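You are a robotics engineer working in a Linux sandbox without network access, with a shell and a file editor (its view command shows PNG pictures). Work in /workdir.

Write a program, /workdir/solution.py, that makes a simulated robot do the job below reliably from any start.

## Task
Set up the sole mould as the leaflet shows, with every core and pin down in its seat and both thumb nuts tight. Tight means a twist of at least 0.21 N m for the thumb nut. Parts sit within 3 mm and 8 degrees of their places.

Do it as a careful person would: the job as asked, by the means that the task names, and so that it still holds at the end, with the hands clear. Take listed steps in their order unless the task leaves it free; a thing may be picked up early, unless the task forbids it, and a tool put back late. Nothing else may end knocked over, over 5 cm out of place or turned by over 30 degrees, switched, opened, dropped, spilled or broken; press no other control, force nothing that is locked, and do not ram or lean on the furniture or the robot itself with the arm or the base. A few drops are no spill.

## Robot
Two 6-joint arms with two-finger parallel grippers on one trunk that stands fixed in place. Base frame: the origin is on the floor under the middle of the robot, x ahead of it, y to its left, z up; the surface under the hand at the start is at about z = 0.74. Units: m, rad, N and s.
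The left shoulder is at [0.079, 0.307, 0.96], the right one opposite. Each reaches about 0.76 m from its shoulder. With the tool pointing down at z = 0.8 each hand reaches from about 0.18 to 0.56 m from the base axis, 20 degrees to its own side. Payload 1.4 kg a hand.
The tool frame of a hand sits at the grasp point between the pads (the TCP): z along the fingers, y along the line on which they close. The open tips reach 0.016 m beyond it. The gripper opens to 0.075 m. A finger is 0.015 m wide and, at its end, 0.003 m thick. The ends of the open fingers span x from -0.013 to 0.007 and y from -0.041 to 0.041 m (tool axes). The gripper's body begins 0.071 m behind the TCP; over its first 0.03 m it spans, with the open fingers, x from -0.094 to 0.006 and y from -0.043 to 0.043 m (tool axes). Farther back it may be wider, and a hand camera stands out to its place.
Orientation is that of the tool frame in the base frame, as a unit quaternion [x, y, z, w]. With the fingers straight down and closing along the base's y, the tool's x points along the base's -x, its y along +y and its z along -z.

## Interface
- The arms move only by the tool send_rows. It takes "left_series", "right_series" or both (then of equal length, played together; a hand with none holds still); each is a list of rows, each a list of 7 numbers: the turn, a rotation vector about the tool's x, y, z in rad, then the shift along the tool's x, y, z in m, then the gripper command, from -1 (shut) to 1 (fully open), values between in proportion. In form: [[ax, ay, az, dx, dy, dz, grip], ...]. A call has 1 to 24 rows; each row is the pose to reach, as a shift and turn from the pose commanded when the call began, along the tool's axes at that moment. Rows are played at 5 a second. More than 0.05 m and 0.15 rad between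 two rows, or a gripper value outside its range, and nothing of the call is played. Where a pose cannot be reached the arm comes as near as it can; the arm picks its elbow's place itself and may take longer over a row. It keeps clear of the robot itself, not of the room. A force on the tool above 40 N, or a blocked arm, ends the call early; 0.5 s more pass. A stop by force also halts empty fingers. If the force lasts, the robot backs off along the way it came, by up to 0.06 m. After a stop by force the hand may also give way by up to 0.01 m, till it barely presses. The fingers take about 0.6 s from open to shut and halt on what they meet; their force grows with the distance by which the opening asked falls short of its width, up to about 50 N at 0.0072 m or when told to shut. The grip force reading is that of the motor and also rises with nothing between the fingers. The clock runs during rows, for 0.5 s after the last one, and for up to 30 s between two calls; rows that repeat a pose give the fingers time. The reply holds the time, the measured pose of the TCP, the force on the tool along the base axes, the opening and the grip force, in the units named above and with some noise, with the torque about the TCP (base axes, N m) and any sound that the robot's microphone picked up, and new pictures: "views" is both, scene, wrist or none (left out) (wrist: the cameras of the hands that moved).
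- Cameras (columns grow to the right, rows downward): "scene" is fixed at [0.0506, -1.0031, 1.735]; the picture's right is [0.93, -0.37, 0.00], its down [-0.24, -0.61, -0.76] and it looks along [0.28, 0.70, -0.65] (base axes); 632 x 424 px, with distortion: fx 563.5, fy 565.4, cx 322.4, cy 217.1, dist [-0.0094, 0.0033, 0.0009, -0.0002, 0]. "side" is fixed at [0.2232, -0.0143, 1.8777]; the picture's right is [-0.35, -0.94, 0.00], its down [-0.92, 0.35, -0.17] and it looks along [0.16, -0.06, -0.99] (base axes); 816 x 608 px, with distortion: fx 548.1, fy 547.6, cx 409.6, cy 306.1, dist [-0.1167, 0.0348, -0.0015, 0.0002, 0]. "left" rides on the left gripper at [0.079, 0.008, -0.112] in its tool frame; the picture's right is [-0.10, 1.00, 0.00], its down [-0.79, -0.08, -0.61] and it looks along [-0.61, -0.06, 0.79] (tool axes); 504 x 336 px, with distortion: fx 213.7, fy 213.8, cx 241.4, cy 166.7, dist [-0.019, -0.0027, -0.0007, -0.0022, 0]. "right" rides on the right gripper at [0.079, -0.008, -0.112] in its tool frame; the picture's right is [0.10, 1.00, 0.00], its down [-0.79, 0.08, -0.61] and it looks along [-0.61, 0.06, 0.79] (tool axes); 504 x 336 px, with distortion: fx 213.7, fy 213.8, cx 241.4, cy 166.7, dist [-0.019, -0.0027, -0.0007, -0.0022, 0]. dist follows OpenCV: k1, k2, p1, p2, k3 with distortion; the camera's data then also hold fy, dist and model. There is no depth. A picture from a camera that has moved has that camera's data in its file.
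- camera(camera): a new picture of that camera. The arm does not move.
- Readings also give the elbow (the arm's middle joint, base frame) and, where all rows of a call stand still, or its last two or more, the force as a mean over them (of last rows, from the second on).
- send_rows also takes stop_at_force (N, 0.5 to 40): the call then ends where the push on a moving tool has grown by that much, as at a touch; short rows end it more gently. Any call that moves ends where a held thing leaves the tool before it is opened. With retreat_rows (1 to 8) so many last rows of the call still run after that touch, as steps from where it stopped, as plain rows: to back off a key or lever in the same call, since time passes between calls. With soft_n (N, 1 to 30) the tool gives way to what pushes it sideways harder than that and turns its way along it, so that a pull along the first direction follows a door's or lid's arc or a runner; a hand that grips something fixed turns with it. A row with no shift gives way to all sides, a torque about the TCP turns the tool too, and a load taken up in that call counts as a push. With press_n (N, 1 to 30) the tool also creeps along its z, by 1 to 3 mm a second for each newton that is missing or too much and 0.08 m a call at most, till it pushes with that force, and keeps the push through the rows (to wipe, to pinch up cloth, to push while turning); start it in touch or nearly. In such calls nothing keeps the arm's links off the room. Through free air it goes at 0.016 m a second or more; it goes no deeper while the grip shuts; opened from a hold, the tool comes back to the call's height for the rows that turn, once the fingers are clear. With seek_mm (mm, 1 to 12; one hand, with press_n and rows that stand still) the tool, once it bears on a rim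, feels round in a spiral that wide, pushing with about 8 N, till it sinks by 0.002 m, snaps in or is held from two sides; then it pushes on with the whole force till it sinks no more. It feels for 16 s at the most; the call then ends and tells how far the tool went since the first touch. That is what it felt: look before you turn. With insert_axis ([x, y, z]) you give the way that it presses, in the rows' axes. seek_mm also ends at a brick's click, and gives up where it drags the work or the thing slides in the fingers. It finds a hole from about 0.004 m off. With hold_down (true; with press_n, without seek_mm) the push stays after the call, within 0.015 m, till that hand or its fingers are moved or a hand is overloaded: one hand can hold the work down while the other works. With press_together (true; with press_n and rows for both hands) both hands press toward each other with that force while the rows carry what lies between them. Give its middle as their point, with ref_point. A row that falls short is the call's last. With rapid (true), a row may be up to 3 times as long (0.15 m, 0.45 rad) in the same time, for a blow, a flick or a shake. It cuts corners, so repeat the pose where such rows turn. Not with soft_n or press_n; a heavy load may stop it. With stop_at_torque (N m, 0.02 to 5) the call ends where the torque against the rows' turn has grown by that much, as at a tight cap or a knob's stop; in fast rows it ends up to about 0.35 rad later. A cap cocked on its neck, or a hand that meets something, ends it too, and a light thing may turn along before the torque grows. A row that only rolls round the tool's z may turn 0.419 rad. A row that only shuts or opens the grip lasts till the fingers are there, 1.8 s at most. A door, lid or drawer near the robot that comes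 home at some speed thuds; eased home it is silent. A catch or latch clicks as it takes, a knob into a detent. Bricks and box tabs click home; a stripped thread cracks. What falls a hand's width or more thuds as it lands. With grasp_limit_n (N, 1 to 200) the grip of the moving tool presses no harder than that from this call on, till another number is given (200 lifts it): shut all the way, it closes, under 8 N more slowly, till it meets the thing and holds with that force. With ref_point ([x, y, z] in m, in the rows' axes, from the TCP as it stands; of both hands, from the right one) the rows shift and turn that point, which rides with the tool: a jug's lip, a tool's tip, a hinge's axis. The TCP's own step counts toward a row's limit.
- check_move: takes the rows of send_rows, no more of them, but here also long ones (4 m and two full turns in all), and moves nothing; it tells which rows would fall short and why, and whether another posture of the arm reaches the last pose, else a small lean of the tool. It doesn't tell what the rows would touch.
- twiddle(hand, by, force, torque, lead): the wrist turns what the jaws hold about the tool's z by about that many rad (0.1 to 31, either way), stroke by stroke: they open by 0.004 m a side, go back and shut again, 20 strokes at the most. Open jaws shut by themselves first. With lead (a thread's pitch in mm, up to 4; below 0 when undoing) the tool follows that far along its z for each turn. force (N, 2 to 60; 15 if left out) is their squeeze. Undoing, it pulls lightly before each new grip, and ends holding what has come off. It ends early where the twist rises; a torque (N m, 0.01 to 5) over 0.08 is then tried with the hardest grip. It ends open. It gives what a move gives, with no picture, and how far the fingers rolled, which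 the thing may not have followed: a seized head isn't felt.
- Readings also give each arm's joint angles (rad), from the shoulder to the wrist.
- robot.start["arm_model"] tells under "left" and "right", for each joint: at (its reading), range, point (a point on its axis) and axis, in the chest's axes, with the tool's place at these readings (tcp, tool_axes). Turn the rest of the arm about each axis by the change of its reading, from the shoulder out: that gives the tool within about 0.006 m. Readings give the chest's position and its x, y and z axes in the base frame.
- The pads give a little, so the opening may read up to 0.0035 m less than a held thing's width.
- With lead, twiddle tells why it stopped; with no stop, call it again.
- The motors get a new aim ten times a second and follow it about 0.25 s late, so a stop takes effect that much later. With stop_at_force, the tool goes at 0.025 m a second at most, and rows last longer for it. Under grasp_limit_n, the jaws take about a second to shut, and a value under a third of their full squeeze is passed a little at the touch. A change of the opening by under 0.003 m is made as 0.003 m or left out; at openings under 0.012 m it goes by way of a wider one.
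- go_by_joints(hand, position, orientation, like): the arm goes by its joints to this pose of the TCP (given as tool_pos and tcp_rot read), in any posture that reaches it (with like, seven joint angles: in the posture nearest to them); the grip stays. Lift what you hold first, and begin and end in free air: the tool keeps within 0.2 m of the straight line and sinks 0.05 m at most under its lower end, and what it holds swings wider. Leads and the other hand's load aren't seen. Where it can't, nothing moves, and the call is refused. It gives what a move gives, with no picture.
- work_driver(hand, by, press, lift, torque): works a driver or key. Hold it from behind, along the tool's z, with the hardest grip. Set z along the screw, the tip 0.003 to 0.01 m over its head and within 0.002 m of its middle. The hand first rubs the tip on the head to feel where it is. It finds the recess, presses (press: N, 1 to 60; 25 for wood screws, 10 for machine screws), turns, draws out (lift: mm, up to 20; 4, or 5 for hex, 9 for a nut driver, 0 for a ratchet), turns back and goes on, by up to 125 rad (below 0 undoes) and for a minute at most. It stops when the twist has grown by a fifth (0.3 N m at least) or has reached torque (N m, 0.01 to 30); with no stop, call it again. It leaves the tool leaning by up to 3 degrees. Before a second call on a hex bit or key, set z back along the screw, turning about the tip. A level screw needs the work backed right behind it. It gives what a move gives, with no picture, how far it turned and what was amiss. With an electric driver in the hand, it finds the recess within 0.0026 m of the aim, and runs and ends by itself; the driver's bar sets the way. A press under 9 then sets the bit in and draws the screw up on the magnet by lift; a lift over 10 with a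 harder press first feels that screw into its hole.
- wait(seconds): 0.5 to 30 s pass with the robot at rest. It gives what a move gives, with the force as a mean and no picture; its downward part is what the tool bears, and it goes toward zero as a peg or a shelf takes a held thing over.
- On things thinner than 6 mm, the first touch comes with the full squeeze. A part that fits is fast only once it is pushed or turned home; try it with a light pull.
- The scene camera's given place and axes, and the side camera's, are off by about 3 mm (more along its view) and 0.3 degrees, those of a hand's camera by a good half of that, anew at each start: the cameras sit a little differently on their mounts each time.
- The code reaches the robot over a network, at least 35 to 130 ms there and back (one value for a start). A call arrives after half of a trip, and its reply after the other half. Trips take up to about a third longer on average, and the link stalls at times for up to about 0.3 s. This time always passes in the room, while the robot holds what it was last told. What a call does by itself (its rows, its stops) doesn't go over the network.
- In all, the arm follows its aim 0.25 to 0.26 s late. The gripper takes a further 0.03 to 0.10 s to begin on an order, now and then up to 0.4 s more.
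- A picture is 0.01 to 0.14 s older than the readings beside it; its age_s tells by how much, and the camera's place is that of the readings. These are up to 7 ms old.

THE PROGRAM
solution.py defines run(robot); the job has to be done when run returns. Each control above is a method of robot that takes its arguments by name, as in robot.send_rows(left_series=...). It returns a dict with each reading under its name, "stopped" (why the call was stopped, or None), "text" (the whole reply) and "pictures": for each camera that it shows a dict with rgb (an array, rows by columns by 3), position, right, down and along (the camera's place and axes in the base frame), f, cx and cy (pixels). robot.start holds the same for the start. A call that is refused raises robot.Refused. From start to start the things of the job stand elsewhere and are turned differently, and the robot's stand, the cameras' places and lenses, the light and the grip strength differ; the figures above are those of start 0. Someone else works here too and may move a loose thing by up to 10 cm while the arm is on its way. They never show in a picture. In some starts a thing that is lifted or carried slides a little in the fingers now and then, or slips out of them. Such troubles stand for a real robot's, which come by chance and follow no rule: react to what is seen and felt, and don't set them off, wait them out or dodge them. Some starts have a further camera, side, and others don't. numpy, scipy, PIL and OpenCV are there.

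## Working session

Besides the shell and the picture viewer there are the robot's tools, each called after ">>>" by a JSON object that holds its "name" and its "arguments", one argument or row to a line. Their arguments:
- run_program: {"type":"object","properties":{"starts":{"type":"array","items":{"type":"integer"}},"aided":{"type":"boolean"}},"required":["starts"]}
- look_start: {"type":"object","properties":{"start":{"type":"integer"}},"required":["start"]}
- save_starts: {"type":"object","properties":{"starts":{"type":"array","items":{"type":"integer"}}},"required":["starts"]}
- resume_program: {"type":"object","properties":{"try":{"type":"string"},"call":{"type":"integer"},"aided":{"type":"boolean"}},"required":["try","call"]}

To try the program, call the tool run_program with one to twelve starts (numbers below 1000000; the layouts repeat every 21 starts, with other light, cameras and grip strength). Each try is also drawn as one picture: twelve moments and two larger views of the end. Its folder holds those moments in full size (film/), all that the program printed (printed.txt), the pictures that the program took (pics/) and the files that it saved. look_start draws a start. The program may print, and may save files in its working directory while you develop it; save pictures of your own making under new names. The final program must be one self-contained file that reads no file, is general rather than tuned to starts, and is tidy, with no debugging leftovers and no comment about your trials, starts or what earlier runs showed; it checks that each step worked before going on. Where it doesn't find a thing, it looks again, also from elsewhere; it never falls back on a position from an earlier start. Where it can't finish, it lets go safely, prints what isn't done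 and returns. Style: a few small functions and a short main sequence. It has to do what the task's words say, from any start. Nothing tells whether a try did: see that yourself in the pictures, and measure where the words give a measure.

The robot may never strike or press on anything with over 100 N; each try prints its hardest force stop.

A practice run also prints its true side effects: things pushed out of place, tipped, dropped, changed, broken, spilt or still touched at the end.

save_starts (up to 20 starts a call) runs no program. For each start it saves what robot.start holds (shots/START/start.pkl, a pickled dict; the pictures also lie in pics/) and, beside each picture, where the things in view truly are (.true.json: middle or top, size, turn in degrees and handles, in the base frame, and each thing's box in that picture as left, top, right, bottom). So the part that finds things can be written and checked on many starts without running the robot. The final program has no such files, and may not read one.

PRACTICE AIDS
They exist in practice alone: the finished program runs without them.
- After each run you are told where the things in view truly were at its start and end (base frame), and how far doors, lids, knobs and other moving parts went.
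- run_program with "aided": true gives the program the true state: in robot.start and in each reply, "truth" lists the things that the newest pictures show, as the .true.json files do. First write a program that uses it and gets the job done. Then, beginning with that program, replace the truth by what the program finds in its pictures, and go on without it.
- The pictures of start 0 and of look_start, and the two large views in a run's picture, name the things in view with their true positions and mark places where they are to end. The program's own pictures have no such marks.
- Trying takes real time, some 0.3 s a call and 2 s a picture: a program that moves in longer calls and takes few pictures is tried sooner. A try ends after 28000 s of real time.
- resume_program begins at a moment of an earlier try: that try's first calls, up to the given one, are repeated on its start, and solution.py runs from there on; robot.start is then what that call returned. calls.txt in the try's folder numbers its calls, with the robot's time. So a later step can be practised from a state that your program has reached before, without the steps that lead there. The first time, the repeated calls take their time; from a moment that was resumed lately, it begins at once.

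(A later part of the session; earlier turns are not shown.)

View /workdir/v/a.png

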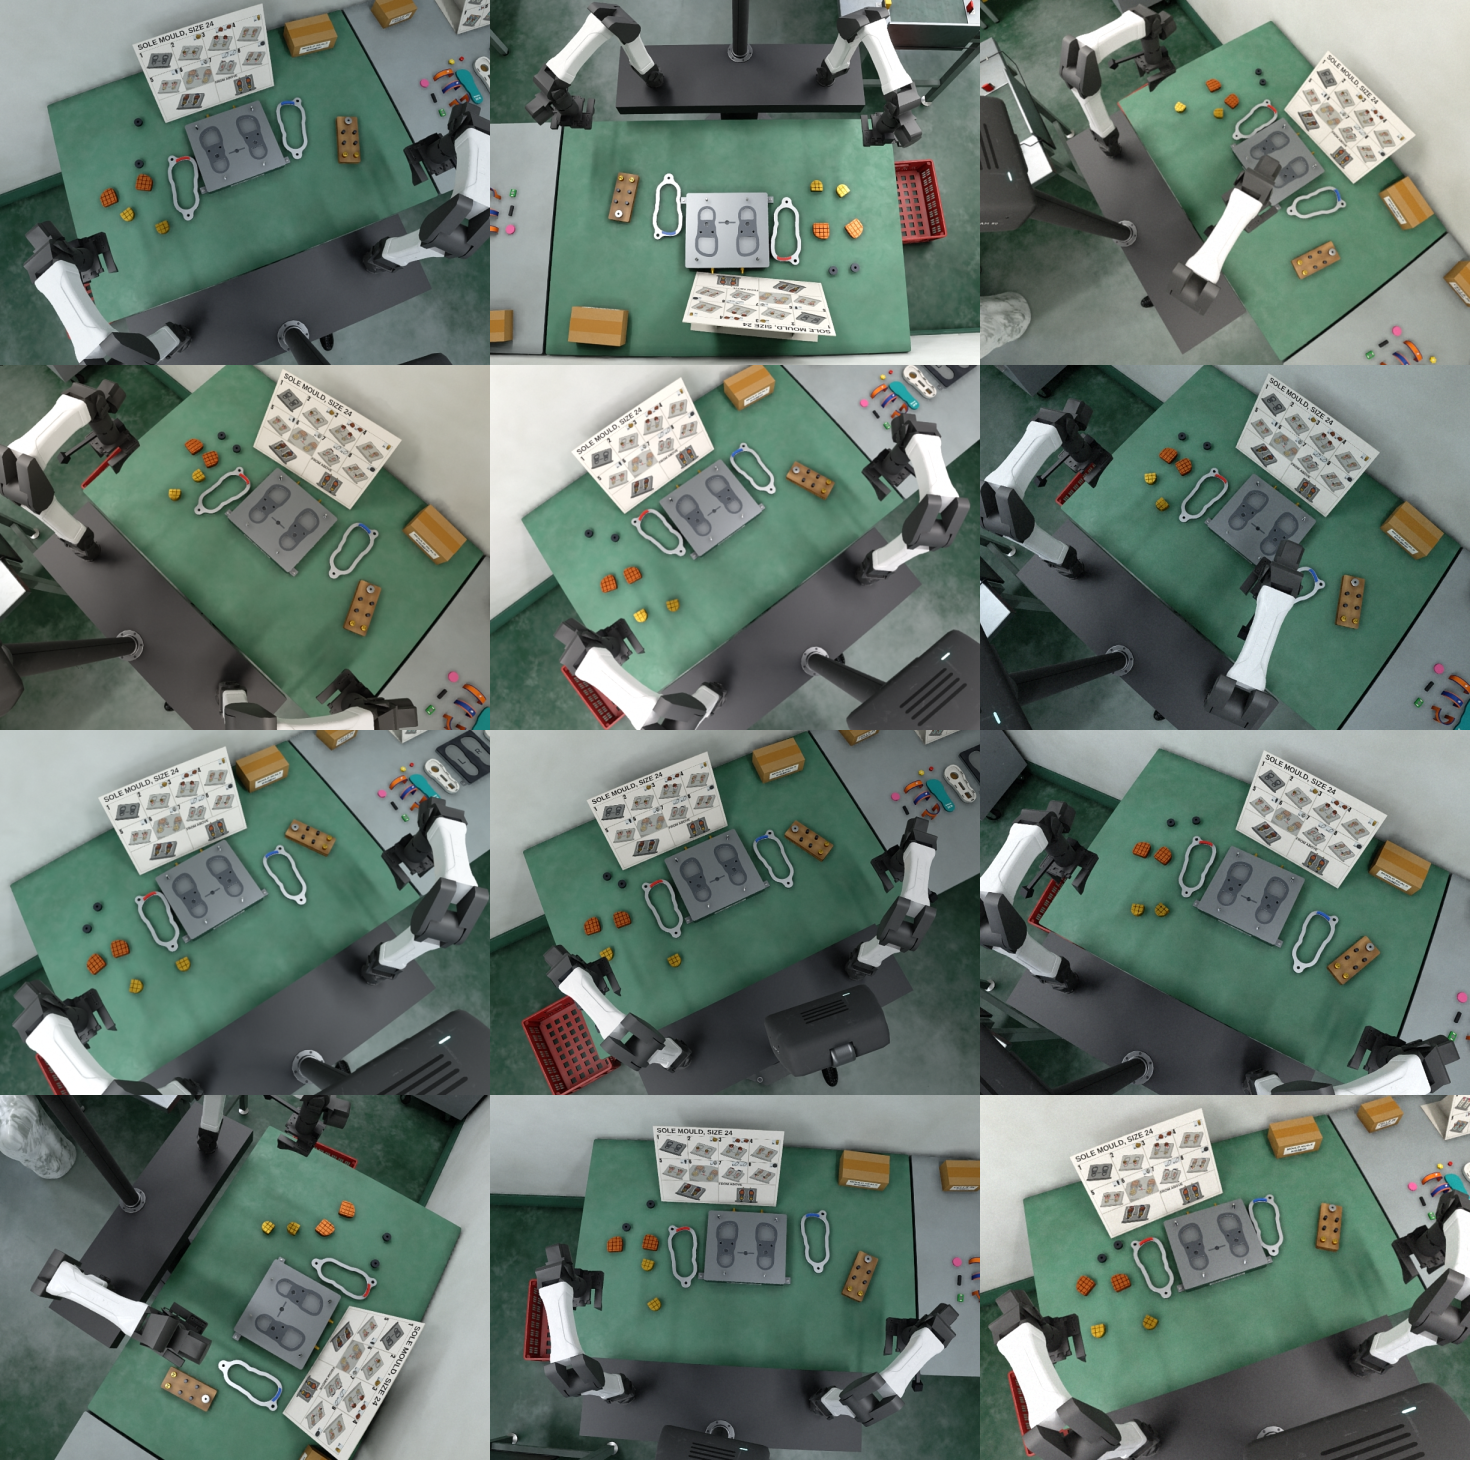

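```bash
cd /workdir; cat > util.py <<'E'
import json,pickle,glob,numpy as np
def truth(s):
    out=[]
    for f in glob.glob(f'/workdir/shots/{s}/pics/*.true.json'):
        for t in json.load(open(f))['things']:
            if not any(o['name']==t['name'] and o.get('centre')==t.get('centre') for o in out): out.append(t)
    return out
def start(s): return pickle.load(open(f'/workdir/shots/{s}/start.pkl','rb'))
E
python3 -c "
from util import *
from collections import defaultdict
D=defaultdict(list)
for s in range(40):
    T=truth(s)
    for t in T: D[t['name']].append(t['centre']+[t['yaw']]+t['size'])
    d=start(s)
    print(s,len(T),d['left_tool_pos'],d['right_tool_pos'],[t['centre'][:2] for t in T if t['name']=='thumb nut'],[t['centre'][:2]+[t['yaw']] for t in T if t['name']=='pin rack'])
np.set_printoptions(suppress=True,linewidth=200)
for k,v in D.items():
    v=np.array(v);print(k,len(v),'\n  ',v.min(0),'\n  ',v.max(0))
"
```

```text
0 16 [0.2927, 0.4099, 0.973] [0.2194, -0.5068, 0.974] [[0.66, 0.232], [0.783, 0.235]] [[0.558, -0.435, -115.0]]
1 16 [0.29, 0.4111, 0.976] [0.2222, -0.5097, 0.9737] [[0.637, 0.282], [0.79, 0.242]] [[0.464, -0.434, -111.0]]
2 16 [0.2898, 0.4156, 0.9754] [0.2244, -0.5042, 0.974] [[0.72, 0.307], [0.712, 0.382]] [[0.46, -0.412, -99.0]]
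3 16 [0.2897, 0.4097, 0.9742] [0.287, -0.1721, 1.0128] [[0.744, 0.285], [0.76, 0.34]] [[0.474, -0.441, -98.0]]
4 16 [0.2908, 0.4106, 0.9732] [0.222, -0.5068, 0.9734] [[0.669, 0.255], [0.67, 0.333]] [[0.536, -0.446, -69.0]]
5 16 [0.2882, 0.417, 0.9722] [0.2211, -0.5009, 0.9744] [[0.698, 0.296], [0.772, 0.367]] [[0.442, -0.412, -67.0]]
6 16 [0.2924, 0.4181, 0.9733] [0.3386, -0.2055, 0.9758] [[0.692, 0.298], [0.663, 0.397]] [[0.56, -0.446, -63.0]]
7 16 [0.2972, 0.4006, 0.9743] [0.2131, -0.5142, 0.9737] [[0.73, 0.307], [0.678, 0.371]] [[0.559, -0.459, -61.0]]
8 16 [0.2899, 0.4166, 0.975] [0.2287, -0.5057, 0.9743] [[0.747, 0.301], [0.696, 0.262]] [[0.551, -0.419, -63.0]]
9 16 [0.2958, 0.3976, 0.9727] [0.2083, -0.5161, 0.9736] [[0.752, 0.255], [0.703, 0.334]] [[0.526, -0.442, -117.0]]
10 16 [0.2995, 0.395, 0.9738] [0.3165, -0.2768, 1.0006] [[0.761, 0.258], [0.755, 0.37]] [[0.425, -0.425, -86.0]]
11 16 [0.2996, 0.3994, 1.0064] [0.2126, -0.5131, 0.9758] [[0.728, 0.306], [0.635, 0.385]] [[0.498, -0.456, -112.0]]
12 16 [0.2949, 0.409, 0.9733] [0.218, -0.5083, 0.9738] [[0.684, 0.258], [0.654, 0.32]] [[0.516, -0.442, -120.0]]
13 16 [0.292, 0.4132, 0.9747] [0.2243, -0.5042, 1.0275] [[0.655, 0.266], [0.735, 0.316]] [[0.513, -0.425, -68.0]]
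14 16 [0.2864, 0.417, 0.9741] [0.2282, -0.5034, 0.9735] [[0.773, 0.193], [0.678, 0.317]] [[0.524, -0.44, -94.0]]
15 16 [0.3006, 0.3951, 0.9735] [0.1998, -0.5176, 1.0075] [[0.714, 0.278], [0.745, 0.353]] [[0.48, -0.432, -118.0]]
16 16 [0.2878, 0.4158, 0.9744] [0.3327, -0.2121, 0.9762] [[0.729, 0.248], [0.74, 0.32]] [[0.477, -0.418, -73.0]]
17 16 [0.2977, 0.3977, 0.9741] [0.2095, -0.5166, 0.9737] [[0.615, 0.278], [0.694, 0.265]] [[0.429, -0.426, -81.0]]
18 16 [0.296, 0.399, 0.9749] [0.2099, -0.5162, 0.9734] [[0.7, 0.278], [0.641, 0.306]] [[0.475, -0.421, -105.0]]
19 16 [0.3012, 0.3959, 0.9985] [0.208, -0.514, 0.9735] [[0.694, 0.262], [0.756, 0.26]] [[0.493, -0.456, -73.0]]
20 16 [0.2894, 0.4107, 0.9732] [0.2207, -0.5085, 1.0069] [[0.721, 0.243], [0.638, 0.331]] [[0.534, -0.461, -101.0]]
21 16 [0.2901, 0.4115, 0.9738] [0.3362, -0.2105, 0.9767] [[0.66, 0.232], [0.783, 0.235]] [[0.558, -0.435, -115.0]]
22 16 [0.2915, 0.4119, 0.9756] [0.2223, -0.51, 0.9735] [[0.637, 0.282], [0.79, 0.242]] [[0.464, -0.434, -111.0]]
23 16 [0.2913, 0.4164, 0.9753] [0.2254, -0.5071, 1.0053] [[0.72, 0.307], [0.712, 0.382]] [[0.46, -0.412, -99.0]]
24 16 [0.2916, 0.4077, 0.9736] [0.2231, -0.5092, 1.018] [[0.744, 0.285], [0.76, 0.34]] [[0.474, -0.441, -98.0]]
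25 16 [0.2957, 0.4099, 1.0079] [0.222, -0.5074, 0.9733] [[0.669, 0.255], [0.67, 0.333]] [[0.536, -0.446, -69.0]]
26 16 [0.2877, 0.4165, 0.9728] [0.224, -0.5044, 0.9739] [[0.698, 0.296], [0.772, 0.367]] [[0.442, -0.412, -67.0]]
27 16 [0.2922, 0.4181, 0.9733] [0.3329, -0.2146, 0.9761] [[0.692, 0.298], [0.663, 0.397]] [[0.56, -0.446, -63.0]]
28 16 [0.2993, 0.4014, 0.9737] [0.2105, -0.5155, 0.9747] [[0.73, 0.307], [0.678, 0.371]] [[0.559, -0.459, -61.0]]
29 16 [0.2898, 0.4164, 0.9749] [0.2255, -0.496, 1.0096] [[0.747, 0.301], [0.696, 0.262]] [[0.551, -0.419, -63.0]]
30 16 [0.2754, 0.015, 0.9788] [0.2088, -0.5166, 0.9732] [[0.752, 0.255], [0.703, 0.334]] [[0.526, -0.442, -117.0]]
31 16 [0.2995, 0.3947, 0.9741] [0.2049, -0.5199, 0.974] [[0.761, 0.258], [0.755, 0.37]] [[0.425, -0.425, -86.0]]
32 16 [0.2738, 0.0133, 0.9782] [0.3307, -0.3031, 1.0075] [[0.728, 0.306], [0.635, 0.385]] [[0.498, -0.456, -112.0]]
33 16 [0.293, 0.4081, 0.9739] [0.2213, -0.5111, 0.9726] [[0.684, 0.258], [0.654, 0.32]] [[0.516, -0.442, -120.0]]
34 16 [0.2918, 0.4131, 0.9752] [0.2244, -0.507, 0.9785] [[0.655, 0.266], [0.735, 0.316]] [[0.513, -0.425, -68.0]]
35 16 [0.293, 0.4166, 0.9746] [0.2246, -0.501, 0.9769] [[0.773, 0.193], [0.678, 0.317]] [[0.524, -0.44, -94.0]]
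36 16 [0.2745, 0.0104, 0.9792] [0.1993, -0.5167, 0.9765] [[0.714, 0.278], [0.745, 0.353]] [[0.48, -0.432, -118.0]]
37 16 [0.2871, 0.4161, 0.9741] [0.3356, -0.208, 0.9766] [[0.729, 0.248], [0.74, 0.32]] [[0.477, -0.418, -73.0]]
38 16 [0.2968, 0.3975, 0.9744] [0.2037, -0.5111, 0.9751] [[0.615, 0.278], [0.694, 0.265]] [[0.429, -0.426, -81.0]]
39 16 [0.2964, 0.3994, 0.9737] [0.2048, -0.5118, 0.9742] [[0.7, 0.278], [0.641, 0.306]] [[0.475, -0.421, -105.0]]
heel core 80 
   [   0.357    0.151    0.75  -136.       0.041    0.038    0.021] 
   [  0.497   0.405   0.75  -39.      0.041   0.038   0.021]
left toe core 40 
   [   0.555    0.373    0.749 -110.       0.055    0.054    0.019] 
   [  0.598   0.419   0.749 -53.      0.055   0.054   0.019]
size stamp 80 
   [   0.362   -0.506    0.761 -120.       0.017    0.017    0.029] 
   [  0.514  -0.382   0.761 -61.      0.017   0.017   0.029]
strap pin 160 
   [   0.406   -0.485    0.761 -120.       0.012    0.012    0.03 ] 
   [  0.589  -0.385   0.761 -61.      0.012   0.012   0.03 ]
left mould ring 40 
   [   0.469    0.145    0.749 -101.       0.102    0.234    0.018] 
   [  0.681   0.181   0.749 -78.      0.102   0.234   0.018]
right toe core 40 
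   [   0.548    0.273    0.749 -116.       0.055    0.054    0.019] 
   [  0.585   0.329   0.749 -72.      0.055   0.054   0.019]
right mould ring 40 
   [   0.46    -0.316    0.749 -112.       0.103    0.234    0.018] 
   [  0.658  -0.242   0.749 -63.      0.103   0.234   0.018]
sprue bush 40 
   [   0.489   -0.48     0.76  -120.       0.026    0.026    0.028] 
   [  0.617  -0.387   0.76  -61.      0.026   0.026   0.028]
thumb nut 80 
   [   0.615    0.193    0.747 -123.       0.03     0.03     0.015] 
   [  0.79    0.397   0.747 -52.      0.03    0.03    0.015]
pin rack 40 
   [   0.425   -0.461    0.75  -120.       0.074    0.17     0.02 ] 
   [  0.56   -0.412   0.75  -61.      0.074   0.17    0.02 ]
```

>>> {"name": "look_start", "arguments": {
  "start": 2
}}

```text
time_s: 0.0
left_tool_pos: [0.2898, 0.4156, 0.9754]
left_tcp_rot: [-0.008, 1.0, 0.003, -0.014]
left_ft_force: [-0.2, -0.4, 0.8]
left_moment: [-0.01, -0.01, 0.01]
left_grip_width: 0.0749
left_grasp_force: 0.1
left_joint angles: [-0.393, 0.117, 0.0, 1.724, 1.323, 1.588, -0.377]
left_elbow: [0.1071, 0.319, 1.222]
right_tool_pos: [0.2244, -0.5042, 0.974]
right_tcp_rot: [0.006, 1.0, 0.001, -0.005]
right_ft_force: [0.3, -0.2, 0.0]
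right_moment: [-0.02, 0.0, 0.0]
right_grip_width: 0.0749
right_grasp_force: 0.0
right_joint angles: [-0.773, 0.082, 0.0, 1.765, 1.302, 1.576, -0.761]
right_elbow: [0.0899, -0.3289, 1.223]
chest position: [-0.0001, 0.0, 0.96]
chest axes: [[1.0, 0.0, 0.0], [0.0, 1.0, 0.0], [0.0, 0.0, 1.0]]
pictures: runs/003_start2/pics/000_scene.png, runs/003_start2/pics/000_right.png, runs/003_start2/pics/000_left.png, runs/003_start2/pics/000_side.png
```

View /workdir/runs/003_start2/pics/000_side.png

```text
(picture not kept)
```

```bash
cd /workdir; python3 -c "
import cv2,numpy as np
ims=[cv2.imread(f'shots/{s}/pics/000_{c}.png') for s,c in [(0,'left'),(0,'right'),(30,'left'),(6,'right'),(32,'left'),(10,'right')]]
cv2.imwrite('v/a.png',cv2.resize(np.vstack([np.hstack(ims[i*2:i*2+2]) for i in range(3)]),None,fx=1.4,fy=1.4,interpolation=cv2.INTER_CUBIC))
"
```

```text
(no output)
```

View /workdir/v/a.png

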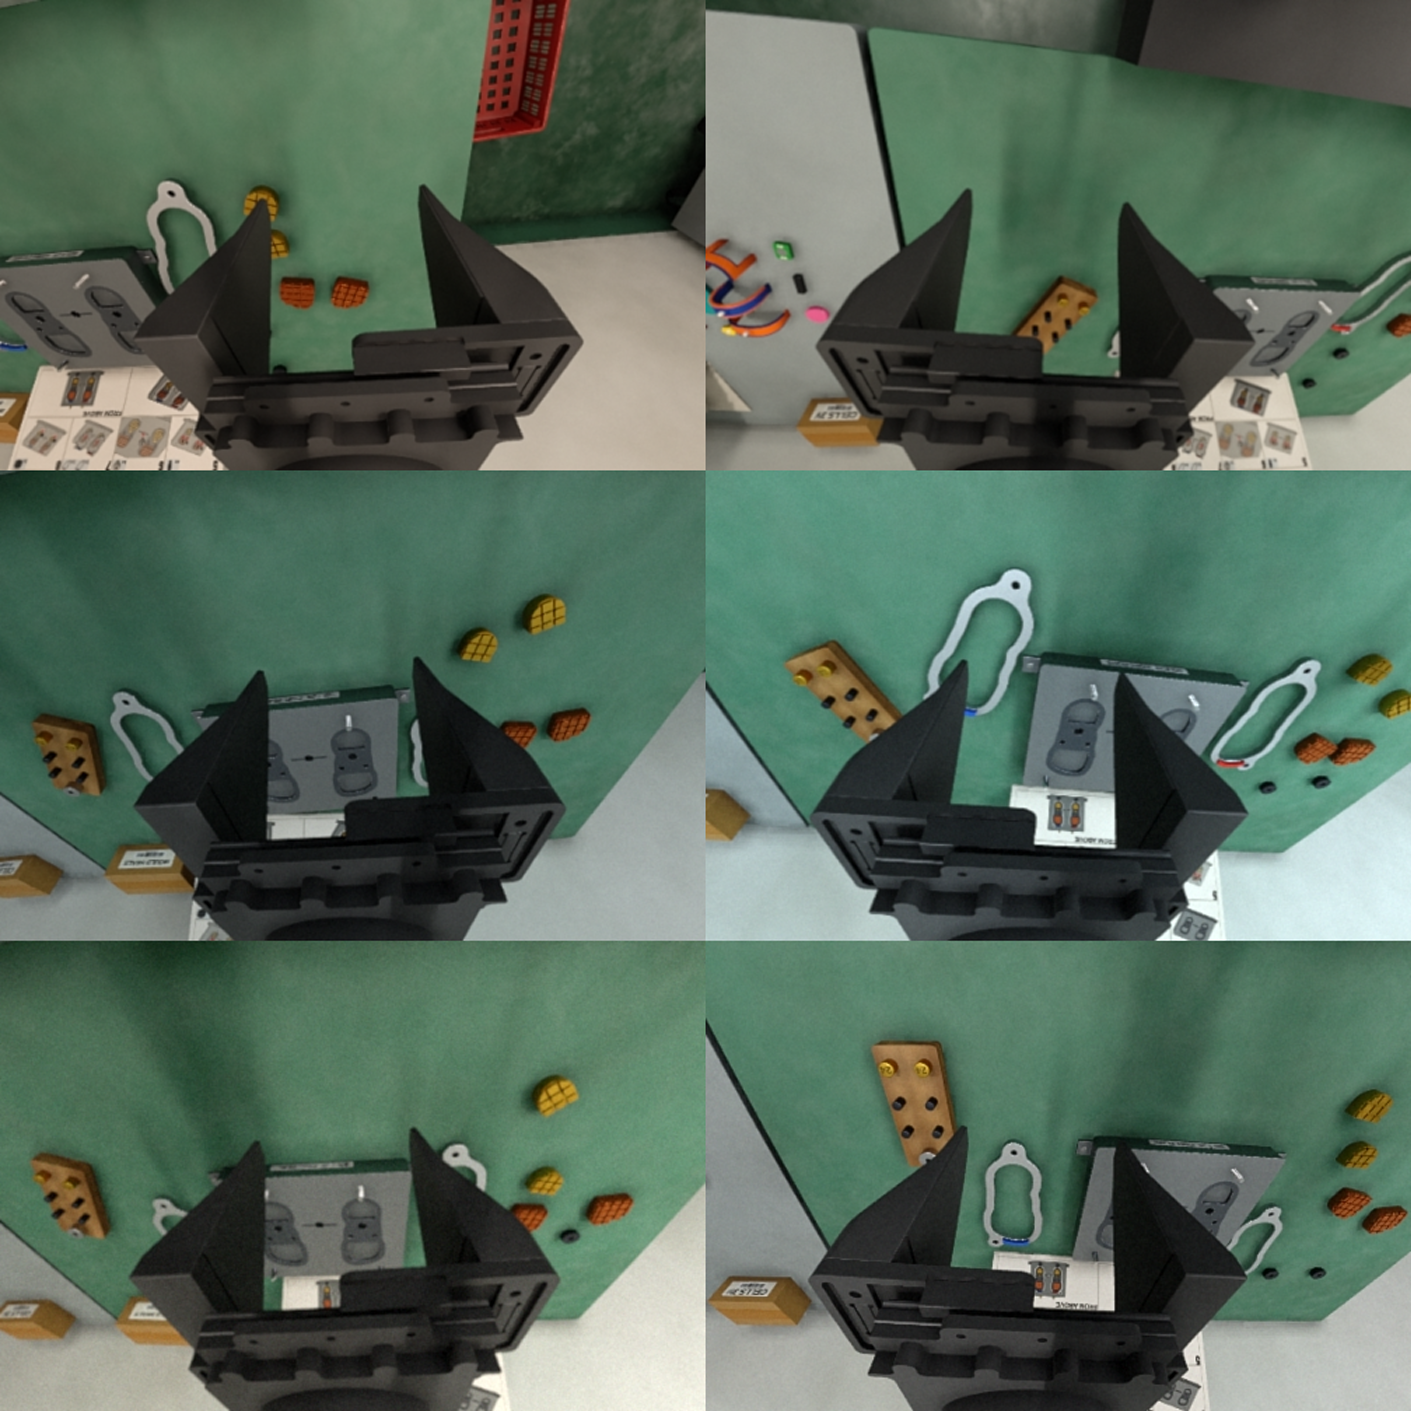

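```bash
cd /workdir; cat > kin0.py <<'E'
import numpy as np
from util import *
from scipy.spatial.transform import Rotation as Rot
np.set_printoptions(suppress=True,linewidth=200,precision=4)
def fk(m,q):
    T=np.eye(4); ax=[];pt=[]
    for i in range(7):
        a=np.array(m['axis'][i]);p=np.array(m['point'][i])
        ax.append(T[:3,:3]@a);pt.append(T[:3,:3]@p+T[:3,3])
        if not a.any(): continue
        R=Rot.from_rotvec(a/np.linalg.norm(a)*(q[i]-m['at'][i])).as_matrix()
        E=np.eye(4);E[:3,:3]=R;E[:3,3]=p-R@p
        T=T@E
    M=np.eye(4);M[:3,:3]=np.array(m['tool_axes']).T;M[:3,3]=m['tcp']
    return T@M,np.array(ax),np.array(pt)
for s in (0,30,6):
  d=start(s)
  for h in ('left','right'):
    m=d['arm_model'][h]
    T,ax,pt=fk(m,[0,0,0,np.pi/2,0,np.pi/2,0])
    print(s,h);print(T[:3]);print(np.hstack([ax,pt]))
E
python3 kin0.py
```

```text
0 left
[[-0.0001 -0.      1.      0.5653]
 [ 0.      1.      0.      0.3   ]
 [-1.     -0.     -0.0001  0.2799]]
[[ 0.      0.     -1.      0.06    0.3    -0.0409]
 [ 0.      1.      0.      0.08    0.3     0.    ]
 [ 0.      0.      0.      0.08    0.3     0.    ]
 [ 0.      1.      0.      0.08    0.3     0.264 ]
 [ 0.      1.     -0.      0.3251  0.2999  0.324 ]
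 [ 0.      0.      1.      0.399   0.3     0.3634]
 [-1.     -0.      0.0001  0.4343  0.3     0.3239]]
0 right
[[-0.      0.0001  1.      0.5653]
 [-0.0001  1.     -0.0001 -0.2999]
 [-1.     -0.0001 -0.      0.28  ]]
[[ 0.      0.      1.      0.06   -0.3    -0.0409]
 [ 0.      1.      0.      0.08   -0.2999  0.    ]
 [ 0.      0.      0.      0.08   -0.2999  0.    ]
 [ 0.      1.     -0.      0.08   -0.3     0.264 ]
 [ 0.      1.      0.      0.325  -0.3     0.324 ]
 [-0.      0.     -1.      0.399  -0.3     0.3635]
 [ 1.     -0.0001 -0.      0.4343 -0.3     0.324 ]]
30 left
[[ 0.      0.0001  1.      0.5654]
 [-0.      1.     -0.      0.3   ]
 [-1.     -0.0001  0.      0.28  ]]
[[ 0.      0.     -1.      0.06    0.3    -0.0409]
 [ 0.      1.      0.      0.08    0.3    -0.    ]
 [ 0.      0.      0.      0.08    0.3    -0.    ]
 [ 0.      1.      0.      0.0801  0.3     0.264 ]
 [ 0.      1.      0.      0.325   0.3     0.324 ]
 [-0.      0.0001  1.      0.399   0.3     0.3635]
 [-1.      0.     -0.      0.4344  0.3     0.324 ]]
30 right
[[-0.0001  0.      1.      0.5654]
 [-0.0001  1.     -0.     -0.3   ]
 [-1.     -0.0001 -0.0001  0.28  ]]
[[ 0.      0.      1.      0.06   -0.3    -0.0409]
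 [ 0.0001  1.      0.      0.08   -0.3     0.    ]
 [ 0.      0.      0.      0.08   -0.3     0.    ]
 [ 0.0001  1.      0.      0.08   -0.3     0.264 ]
 [ 0.0001  1.      0.      0.325  -0.3     0.324 ]
 [-0.      0.     -1.      0.399  -0.3     0.3635]
 [ 1.     -0.     -0.0001  0.4343 -0.3     0.324 ]]
6 left
[[-0.      0.0002  1.      0.5653]
 [ 0.      1.     -0.0002  0.2999]
 [-1.      0.     -0.      0.28  ]]
[[ 0.      0.     -1.      0.06    0.3    -0.0409]
 [ 0.0001  1.      0.      0.08    0.3     0.    ]
 [ 0.      0.      0.      0.08    0.3     0.    ]
 [ 0.0001  1.     -0.      0.08    0.3     0.264 ]
 [ 0.0001  1.      0.      0.325   0.3     0.324 ]
 [ 0.      0.      1.      0.399   0.3     0.3636]
 [-1.      0.0002  0.      0.4343  0.3     0.324 ]]
6 right
[[ 0.0001  0.0001  1.      0.5653]
 [ 0.      1.     -0.0001 -0.3001]
 [-1.      0.      0.0001  0.28  ]]
[[ 0.      0.      1.      0.06   -0.3    -0.0409]
 [ 0.      1.      0.      0.08   -0.2999  0.    ]
 [ 0.      0.      0.      0.08   -0.2999  0.    ]
 [ 0.      1.     -0.      0.08   -0.3     0.264 ]
 [ 0.      1.     -0.      0.325  -0.3     0.324 ]
 [ 0.     -0.     -1.      0.399  -0.3     0.3635]
 [ 1.     -0.0001  0.0001  0.4343 -0.3     0.324 ]]
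```

```bash
cd /workdir; mkdir -p src exp; cat > src/kin.py <<'E'
import time

import cv2
import numpy as np
from scipy import ndimage
from scipy.optimize import least_squares
from scipy.spatial.transform import Rotation

UP = np.array([0.0, 0.0, 1.0])
DEG = np.pi / 180


def rot(v):
    return cv2.Rodrigues(np.asarray(v, float))[0]


def rotvec(R):
    return Rotation.from_matrix(R).as_rotvec()


def pose(p=(0, 0, 0), R=np.eye(3)):
    T = np.eye(4)
    T[:3, :3], T[:3, 3] = R, p
    return T


def inv(T):
    return pose(-T[:3, :3].T @ T[:3, 3], T[:3, :3].T)


def apply(T, points):
    return np.asarray(points, float) @ T[:3, :3].T + T[:3, 3]


def tool_turn(heading, lean):
    """Tool axes with level jaws: the fingers lean from straight down toward the heading."""
    return rot([0, 0, heading]) @ rot([0, np.pi - lean, 0])


SIDE = {"left": 1, "right": -1}
UPPER, FORE, FORE_BEND = 0.264, np.hypot(0.245, 0.06), np.arctan2(0.06, 0.245)
LINKS = np.array([[0.06, 0.3, 0.96], [0.02, 0, 0], [0, 0, UPPER], [0.245, 0, 0.06], [0.074, 0, 0], [0, 0, 0]])
AXES = np.eye(3)[[2, 1, 1, 1, 2, 0]]
FLANGE = pose([0.1663, 0, -0.044], rot([0, np.pi / 2, 0]))
Q_MIN = np.array([-2.0, -1.5, -1.3, -1.535, -1.535, -2.059])
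Q_MAX = np.array([2.0, 2.05, 1.48, 1.535, 1.535, 2.059])


def joints_from_reading(hand, angles):
    a, s = angles, SIDE[hand]
    return np.array([-s * a[0], a[1], a[3] - np.pi / 2, a[4], s * (a[5] - np.pi / 2), -s * a[6]])


def joint_frames(hand, q):
    T, frames = np.eye(4), []
    for link, axis, angle in zip(LINKS * [1, SIDE[hand], 1], AXES, q):
        T = T @ pose(link, rot(axis * angle))
        frames.append(T)
    return frames


def forward(hand, q):
    return joint_frames(hand, q)[-1] @ FLANGE


def inverse(hand, T):
    """Joint angles for a tool pose, or None where it is out of reach."""
    W = T @ inv(FLANGE)
    p = W[:3, 3] - LINKS[0] * [1, SIDE[hand], 1]
    yaw = np.arctan2(p[1], p[0])
    R = rot([0, 0, -yaw]) @ W[:3, :3]
    pitch = np.arctan2(-R[2, 0], R[0, 0])
    r = np.hypot(p[0], p[1]) - LINKS[1, 0] - LINKS[4, 0] * np.cos(pitch)
    z = p[2] + LINKS[4, 0] * np.sin(pitch)
    c = (r * r + z * z - UPPER ** 2 - FORE ** 2) / (2 * UPPER * FORE)
    if abs(c) > 1:
        return None
    bend = np.arccos(c)
    shoulder = np.arctan2(r, z) - np.arctan2(FORE * np.sin(bend), UPPER + FORE * c)
    elbow = bend - np.pi / 2 + FORE_BEND
    q = np.array([yaw, shoulder, elbow, pitch - shoulder - elbow, np.arcsin(R[1, 0]), np.arctan2(-R[1, 2], R[1, 1])])
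    return q if np.all(q > Q_MIN) and np.all(q < Q_MAX) else None
E
cat > /tmp/t.py <<'E'
exec(open('/workdir/src/kin.py').read())
import sys; sys.path.insert(0,'/workdir')
from util import *
np.set_printoptions(suppress=True,linewidth=200,precision=4)
for s in (0,32):
  d=start(s)
  for h in SIDE:
    q=joints_from_reading(h,d['arm_model'][h]['at']);T=forward(h,q)
    print(q,T[:3,3]-d[h+'_tool_pos'],inverse(h,T)-q, T[:3,:3].T-d['arm_model'][h]['tool_axes'])
for h in SIDE:
  L=[]
  for s in range(40):
    d=start(s);p=d['pictures'][h]
    C=pose(p['position'],np.array([p['right'],p['down'],p['along']]).T)
    T=forward(h,joints_from_reading(h,d['arm_model'][h]['at']))
    X=inv(T)@C
    L.append(np.r_[X[:3,3],rotvec(X[:3,:3]),p['f'],p['fy'],p['cx'],p['cy'],p['dist']])
  print(np.mean(L,0),np.std(L,0))
# reach against lean
for z in (0.757,0.79):
 for lean in range(-60,61,10):
  best=[]
  for hd in range(0,181,15):
    rr=[r for r in np.arange(0.3,0.8,0.005) if inverse('left',pose([0.06+r,0.3,z],tool_turn(hd*DEG,lean*DEG))) is not None]
    best.append(max(rr) if rr else 0)
  print(z,lean,np.array(best))
E
python3 /tmp/t.py
```

```text
[0.3794 0.1199 0.1593 1.3151 0.0007 0.3658] [ 0. -0. -0.] [ 0. -0.  0.  0.  0.  0.] [[ 0.     -0.     -0.0001]
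 [ 0.     -0.      0.    ]
 [ 0.0001  0.     -0.    ]]
[-0.7861  0.0836  0.1957  1.3067 -0.0155 -0.772 ] [ 0.      0.0001 -0.0001] [-0.  0.  0. -0. -0. -0.] [[ 0.      0.0001 -0.0001]
 [ 0.0001  0.      0.0001]
 [ 0.0001  0.0001  0.    ]]
[-0.8432  0.4299 -0.266   1.3875  0.0084 -0.8273] [ 0.0001 -0.0001 -0.0001] [ 0. -0.  0. -0.  0.  0.] [[ 0.  0.  0.]
 [-0.  0.  0.]
 [ 0.  0.  0.]]
[-0.0168  0.1531 -0.0223  1.4251  0.0192 -0.0381] [-0.0001  0.0001  0.    ] [ 0. -0.  0.  0. -0.  0.] [[ 0.0001  0.     -0.    ]
 [-0.0001 -0.     -0.0001]
 [ 0.     -0.0001 -0.    ]]
[  0.0789   0.0077  -0.1123  -0.4964  -0.5476   1.6016 213.7    213.8    241.4    166.7     -0.019   -0.0027  -0.0007  -0.0022   0.    ] [0.0005 0.0006 0.0001 0.001  0.0008 0.0009 0.     0.     0.     0.     0.     0.     0.     0.     0.    ]
[  0.0791  -0.0078  -0.1124  -0.5335  -0.484    1.4154 213.7    213.8    241.4    166.7     -0.019   -0.0027  -0.0007  -0.0022   0.    ] [0.0005 0.0006 0.0001 0.0009 0.0008 0.001  0.     0.     0.     0.     0.     0.     0.     0.     0.    ]
0.757 -60 [0.    0.    0.    0.    0.    0.36  0.455 0.54  0.61  0.315 0.    0.    0.   ]
0.757 -50 [0.    0.    0.    0.305 0.35  0.41  0.48  0.545 0.615 0.33  0.    0.    0.   ]
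0.757 -40 [0.305 0.31  0.325 0.355 0.395 0.445 0.495 0.55  0.605 0.335 0.    0.    0.   ]
0.757 -30 [0.355 0.36  0.375 0.4   0.43  0.47  0.51  0.555 0.6   0.315 0.    0.    0.   ]
0.757 -20 [0.405 0.41  0.42  0.435 0.46  0.49  0.52  0.555 0.585 0.    0.    0.    0.   ]
0.757 -10 [0.45  0.45  0.46  0.47  0.485 0.505 0.525 0.55  0.57  0.    0.    0.    0.   ]
0.757 0 [0.49  0.49  0.495 0.5   0.51  0.52  0.53  0.54  0.555 0.    0.    0.    0.   ]
0.757 10 [0.53  0.53  0.53  0.53  0.53  0.53  0.53  0.53  0.305 0.    0.    0.    0.   ]
0.757 20 [0.575 0.57  0.57  0.56  0.55  0.54  0.53  0.52  0.    0.    0.    0.    0.   ]
0.757 30 [0.615 0.61  0.605 0.59  0.57  0.55  0.525 0.505 0.    0.    0.    0.    0.   ]
0.757 40 [0.655 0.65  0.64  0.62  0.59  0.555 0.52  0.    0.    0.    0.    0.    0.   ]
0.757 50 [0.69  0.685 0.67  0.645 0.605 0.56  0.505 0.    0.    0.    0.    0.    0.   ]
0.757 60 [0.72  0.71  0.695 0.665 0.62  0.56  0.485 0.    0.    0.    0.    0.    0.   ]
0.79 -60 [0.    0.    0.    0.    0.    0.355 0.45  0.545 0.61  0.315 0.    0.    0.   ]
0.79 -50 [0.    0.    0.    0.    0.34  0.405 0.48  0.55  0.615 0.33  0.    0.    0.   ]
0.79 -40 [0.    0.3   0.315 0.345 0.385 0.44  0.5   0.555 0.61  0.335 0.    0.    0.   ]
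0.79 -30 [0.345 0.35  0.365 0.39  0.425 0.465 0.51  0.555 0.595 0.315 0.    0.    0.   ]
0.79 -20 [0.395 0.4   0.41  0.43  0.455 0.485 0.52  0.55  0.585 0.    0.    0.    0.   ]
0.79 -10 [0.445 0.445 0.455 0.465 0.485 0.5   0.525 0.545 0.57  0.    0.    0.    0.   ]
0.79 0 [0.485 0.485 0.49  0.495 0.505 0.515 0.525 0.54  0.55  0.    0.    0.    0.   ]
0.79 10 [0.525 0.525 0.525 0.525 0.53  0.53  0.53  0.53  0.305 0.    0.    0.    0.   ]
0.79 20 [0.57  0.57  0.565 0.555 0.55  0.54  0.525 0.515 0.    0.    0.    0.    0.   ]
0.79 30 [0.61  0.61  0.6   0.585 0.57  0.545 0.525 0.5   0.    0.    0.    0.    0.   ]
0.79 40 [0.655 0.65  0.635 0.615 0.585 0.555 0.515 0.    0.    0.    0.    0.    0.   ]
0.79 50 [0.69  0.685 0.67  0.64  0.605 0.555 0.505 0.    0.    0.    0.    0.    0.   ]
0.79 60 [0.72  0.715 0.695 0.665 0.62  0.555 0.475 0.    0.    0.    0.    0.    0.   ]
```

```bash
cd /workdir; cat > src/cam.py <<'E'


class View:
    """A picture with its lens and the pose of its camera."""

    def __init__(self, picture, T=None):
        self.rgb = np.ascontiguousarray(picture["rgb"], np.uint8)
        self.f = np.array([picture["f"], picture.get("fy", picture["f"])])
        self.c = np.array([picture["cx"], picture["cy"]])
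        self.dist = np.array(picture.get("dist", np.zeros(5)), float)
        axes = np.array([picture["right"], picture["down"], picture["along"]]).T
        self.given = pose(picture["position"], Rotation.from_matrix(axes).as_matrix())
        self.T = self.given if T is None else T

    def pixels(self, local):
        """Pixels of points given in the camera's frame."""
        xy = np.clip(local[..., :2] / np.maximum(local[..., 2:], 1e-3), -2, 2)
        x, y = xy[..., 0], xy[..., 1]
        r2 = x * x + y * y
        k1, k2, p1, p2, k3 = self.dist
        radial = 1 + r2 * (k1 + r2 * (k2 + r2 * k3))
        u = x * radial + 2 * p1 * x * y + p2 * (r2 + 2 * x * x)
        v = y * radial + p1 * (r2 + 2 * y * y) + 2 * p2 * x * y
        return np.stack([u, v], -1) * self.f + self.c

    def project(self, points):
        return self.pixels(apply(inv(self.T), points))

    def rays(self, pixels):
        K = np.array([[self.f[0], 0, self.c[0]], [0, self.f[1], self.c[1]], [0, 0, 1]])
        xy = cv2.undistortPoints(np.asarray(pixels, float).reshape(-1, 1, 2), K, self.dist)[:, 0]
        return np.c_[xy, np.ones(len(xy))] @ self.T[:3, :3].T

    def on_level(self, pixels, z):
        d, o = self.rays(pixels), self.T[:3, 3]
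        return o + d * (z - o[2]) / d[:, 2:]
E
cat > dev.py <<'E'
import sys,os,glob,json,pickle
sys.path.insert(0,'/workdir')
from util import *
for _f in ('kin','cam'):
    exec(open(f'/workdir/src/{_f}.py').read())
np.set_printoptions(suppress=True,linewidth=200,precision=4)
def ortho(v,T,xr,yr,res):
    xs=np.arange(xr[0],xr[1],res);ys=np.arange(yr[1],yr[0],-res)
    X,Y=np.meshgrid(xs,ys)
    uv=v.project(apply(T,np.stack([X,Y,0*X],-1))).astype(np.float32)
    return cv2.remap(v.rgb,uv[...,0],uv[...,1],cv2.INTER_CUBIC)
def save(name,im,k=1):
    if k!=1: im=cv2.resize(im,None,fx=k,fy=k,interpolation=cv2.INTER_CUBIC if k>1 else cv2.INTER_AREA)
    cv2.imwrite(f'/workdir/v/{name}.png',im[...,::-1] if im.ndim==3 else im)
def grid(ims,n):
    ims=list(ims)
    while len(ims)%n: ims.append(np.zeros_like(ims[0]))
    return np.vstack([np.hstack(ims[i:i+n]) for i in range(0,len(ims),n)])
E
cat > /tmp/t.py <<'E'
from dev import *
ims=[]
for s in (0,1,2,24,4,5,7,8,9,10,11,12,13,14,15,17,18,19):
    v=View(start(s)['pictures']['side'])
    im=ortho(v,pose([0,0,0.77],rot([0,0,-np.pi/2])),(-0.2,0.3),(0.35,0.85),0.002)
    for x in (0.4,0.5,0.6,0.7,0.8): im[int(round((0.85-x)/0.002)),::4]=255,0,0
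    for y in (-0.1,0,0.1,0.2): im[::4,int(round((y+0.2)/0.002))]=255,0,0
    ims.append(im)
save('a',grid(ims,6))
E
PYTHONPATH=. python3 /tmp/t.py
```

```text
Traceback (most recent call last):
  File "/tmp/t.py", line 1, in <module>
    from dev import *
  File "/workdir/dev.py", line 5, in <module>
    exec(open(f'/workdir/src/{_f}.py').read())
    ~~~~^^^^^^^^^^^^^^^^^^^^^^^^^^^^^^^^^^^^^^
  File "<string>", line 3, in <module>
ModuleNotFoundError: No module named 'cv2'
```

View /workdir/v/a.png

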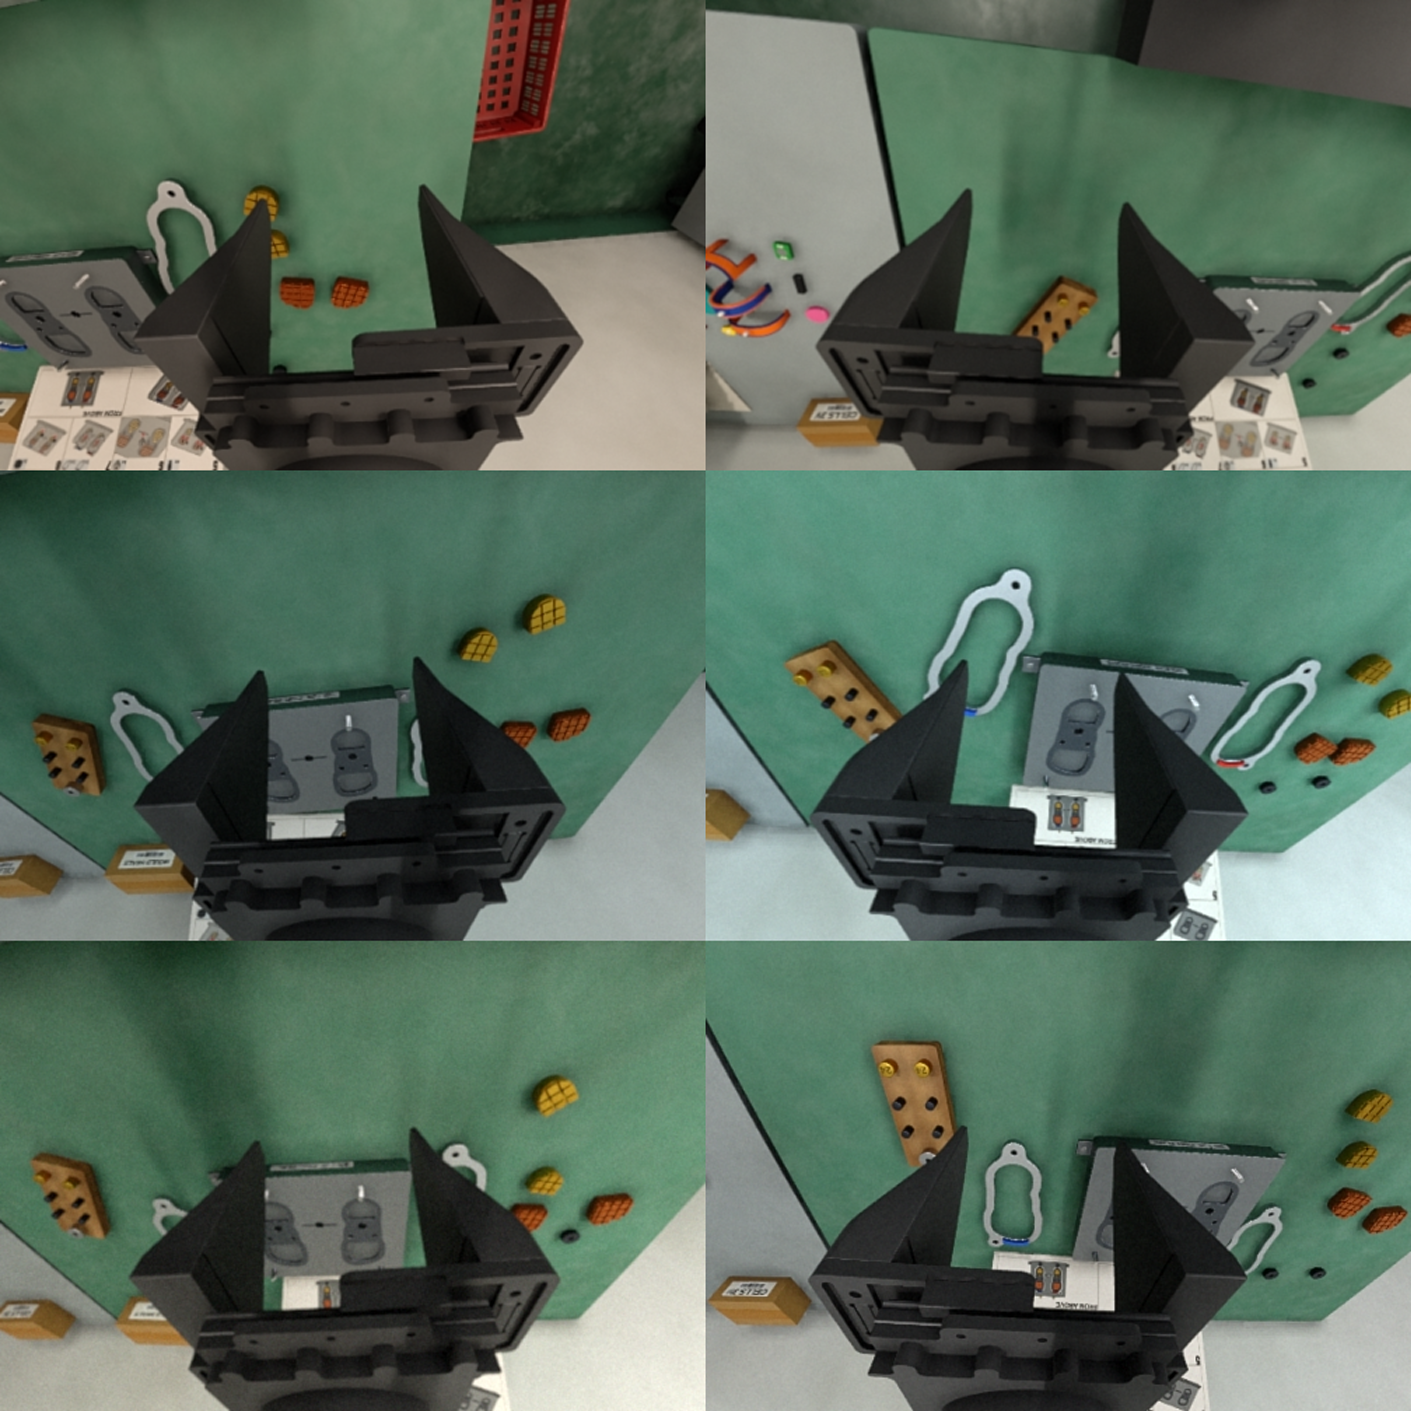

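```bash
cd /workdir; python3 - < /tmp/t.py
```

```text
(no output)
```

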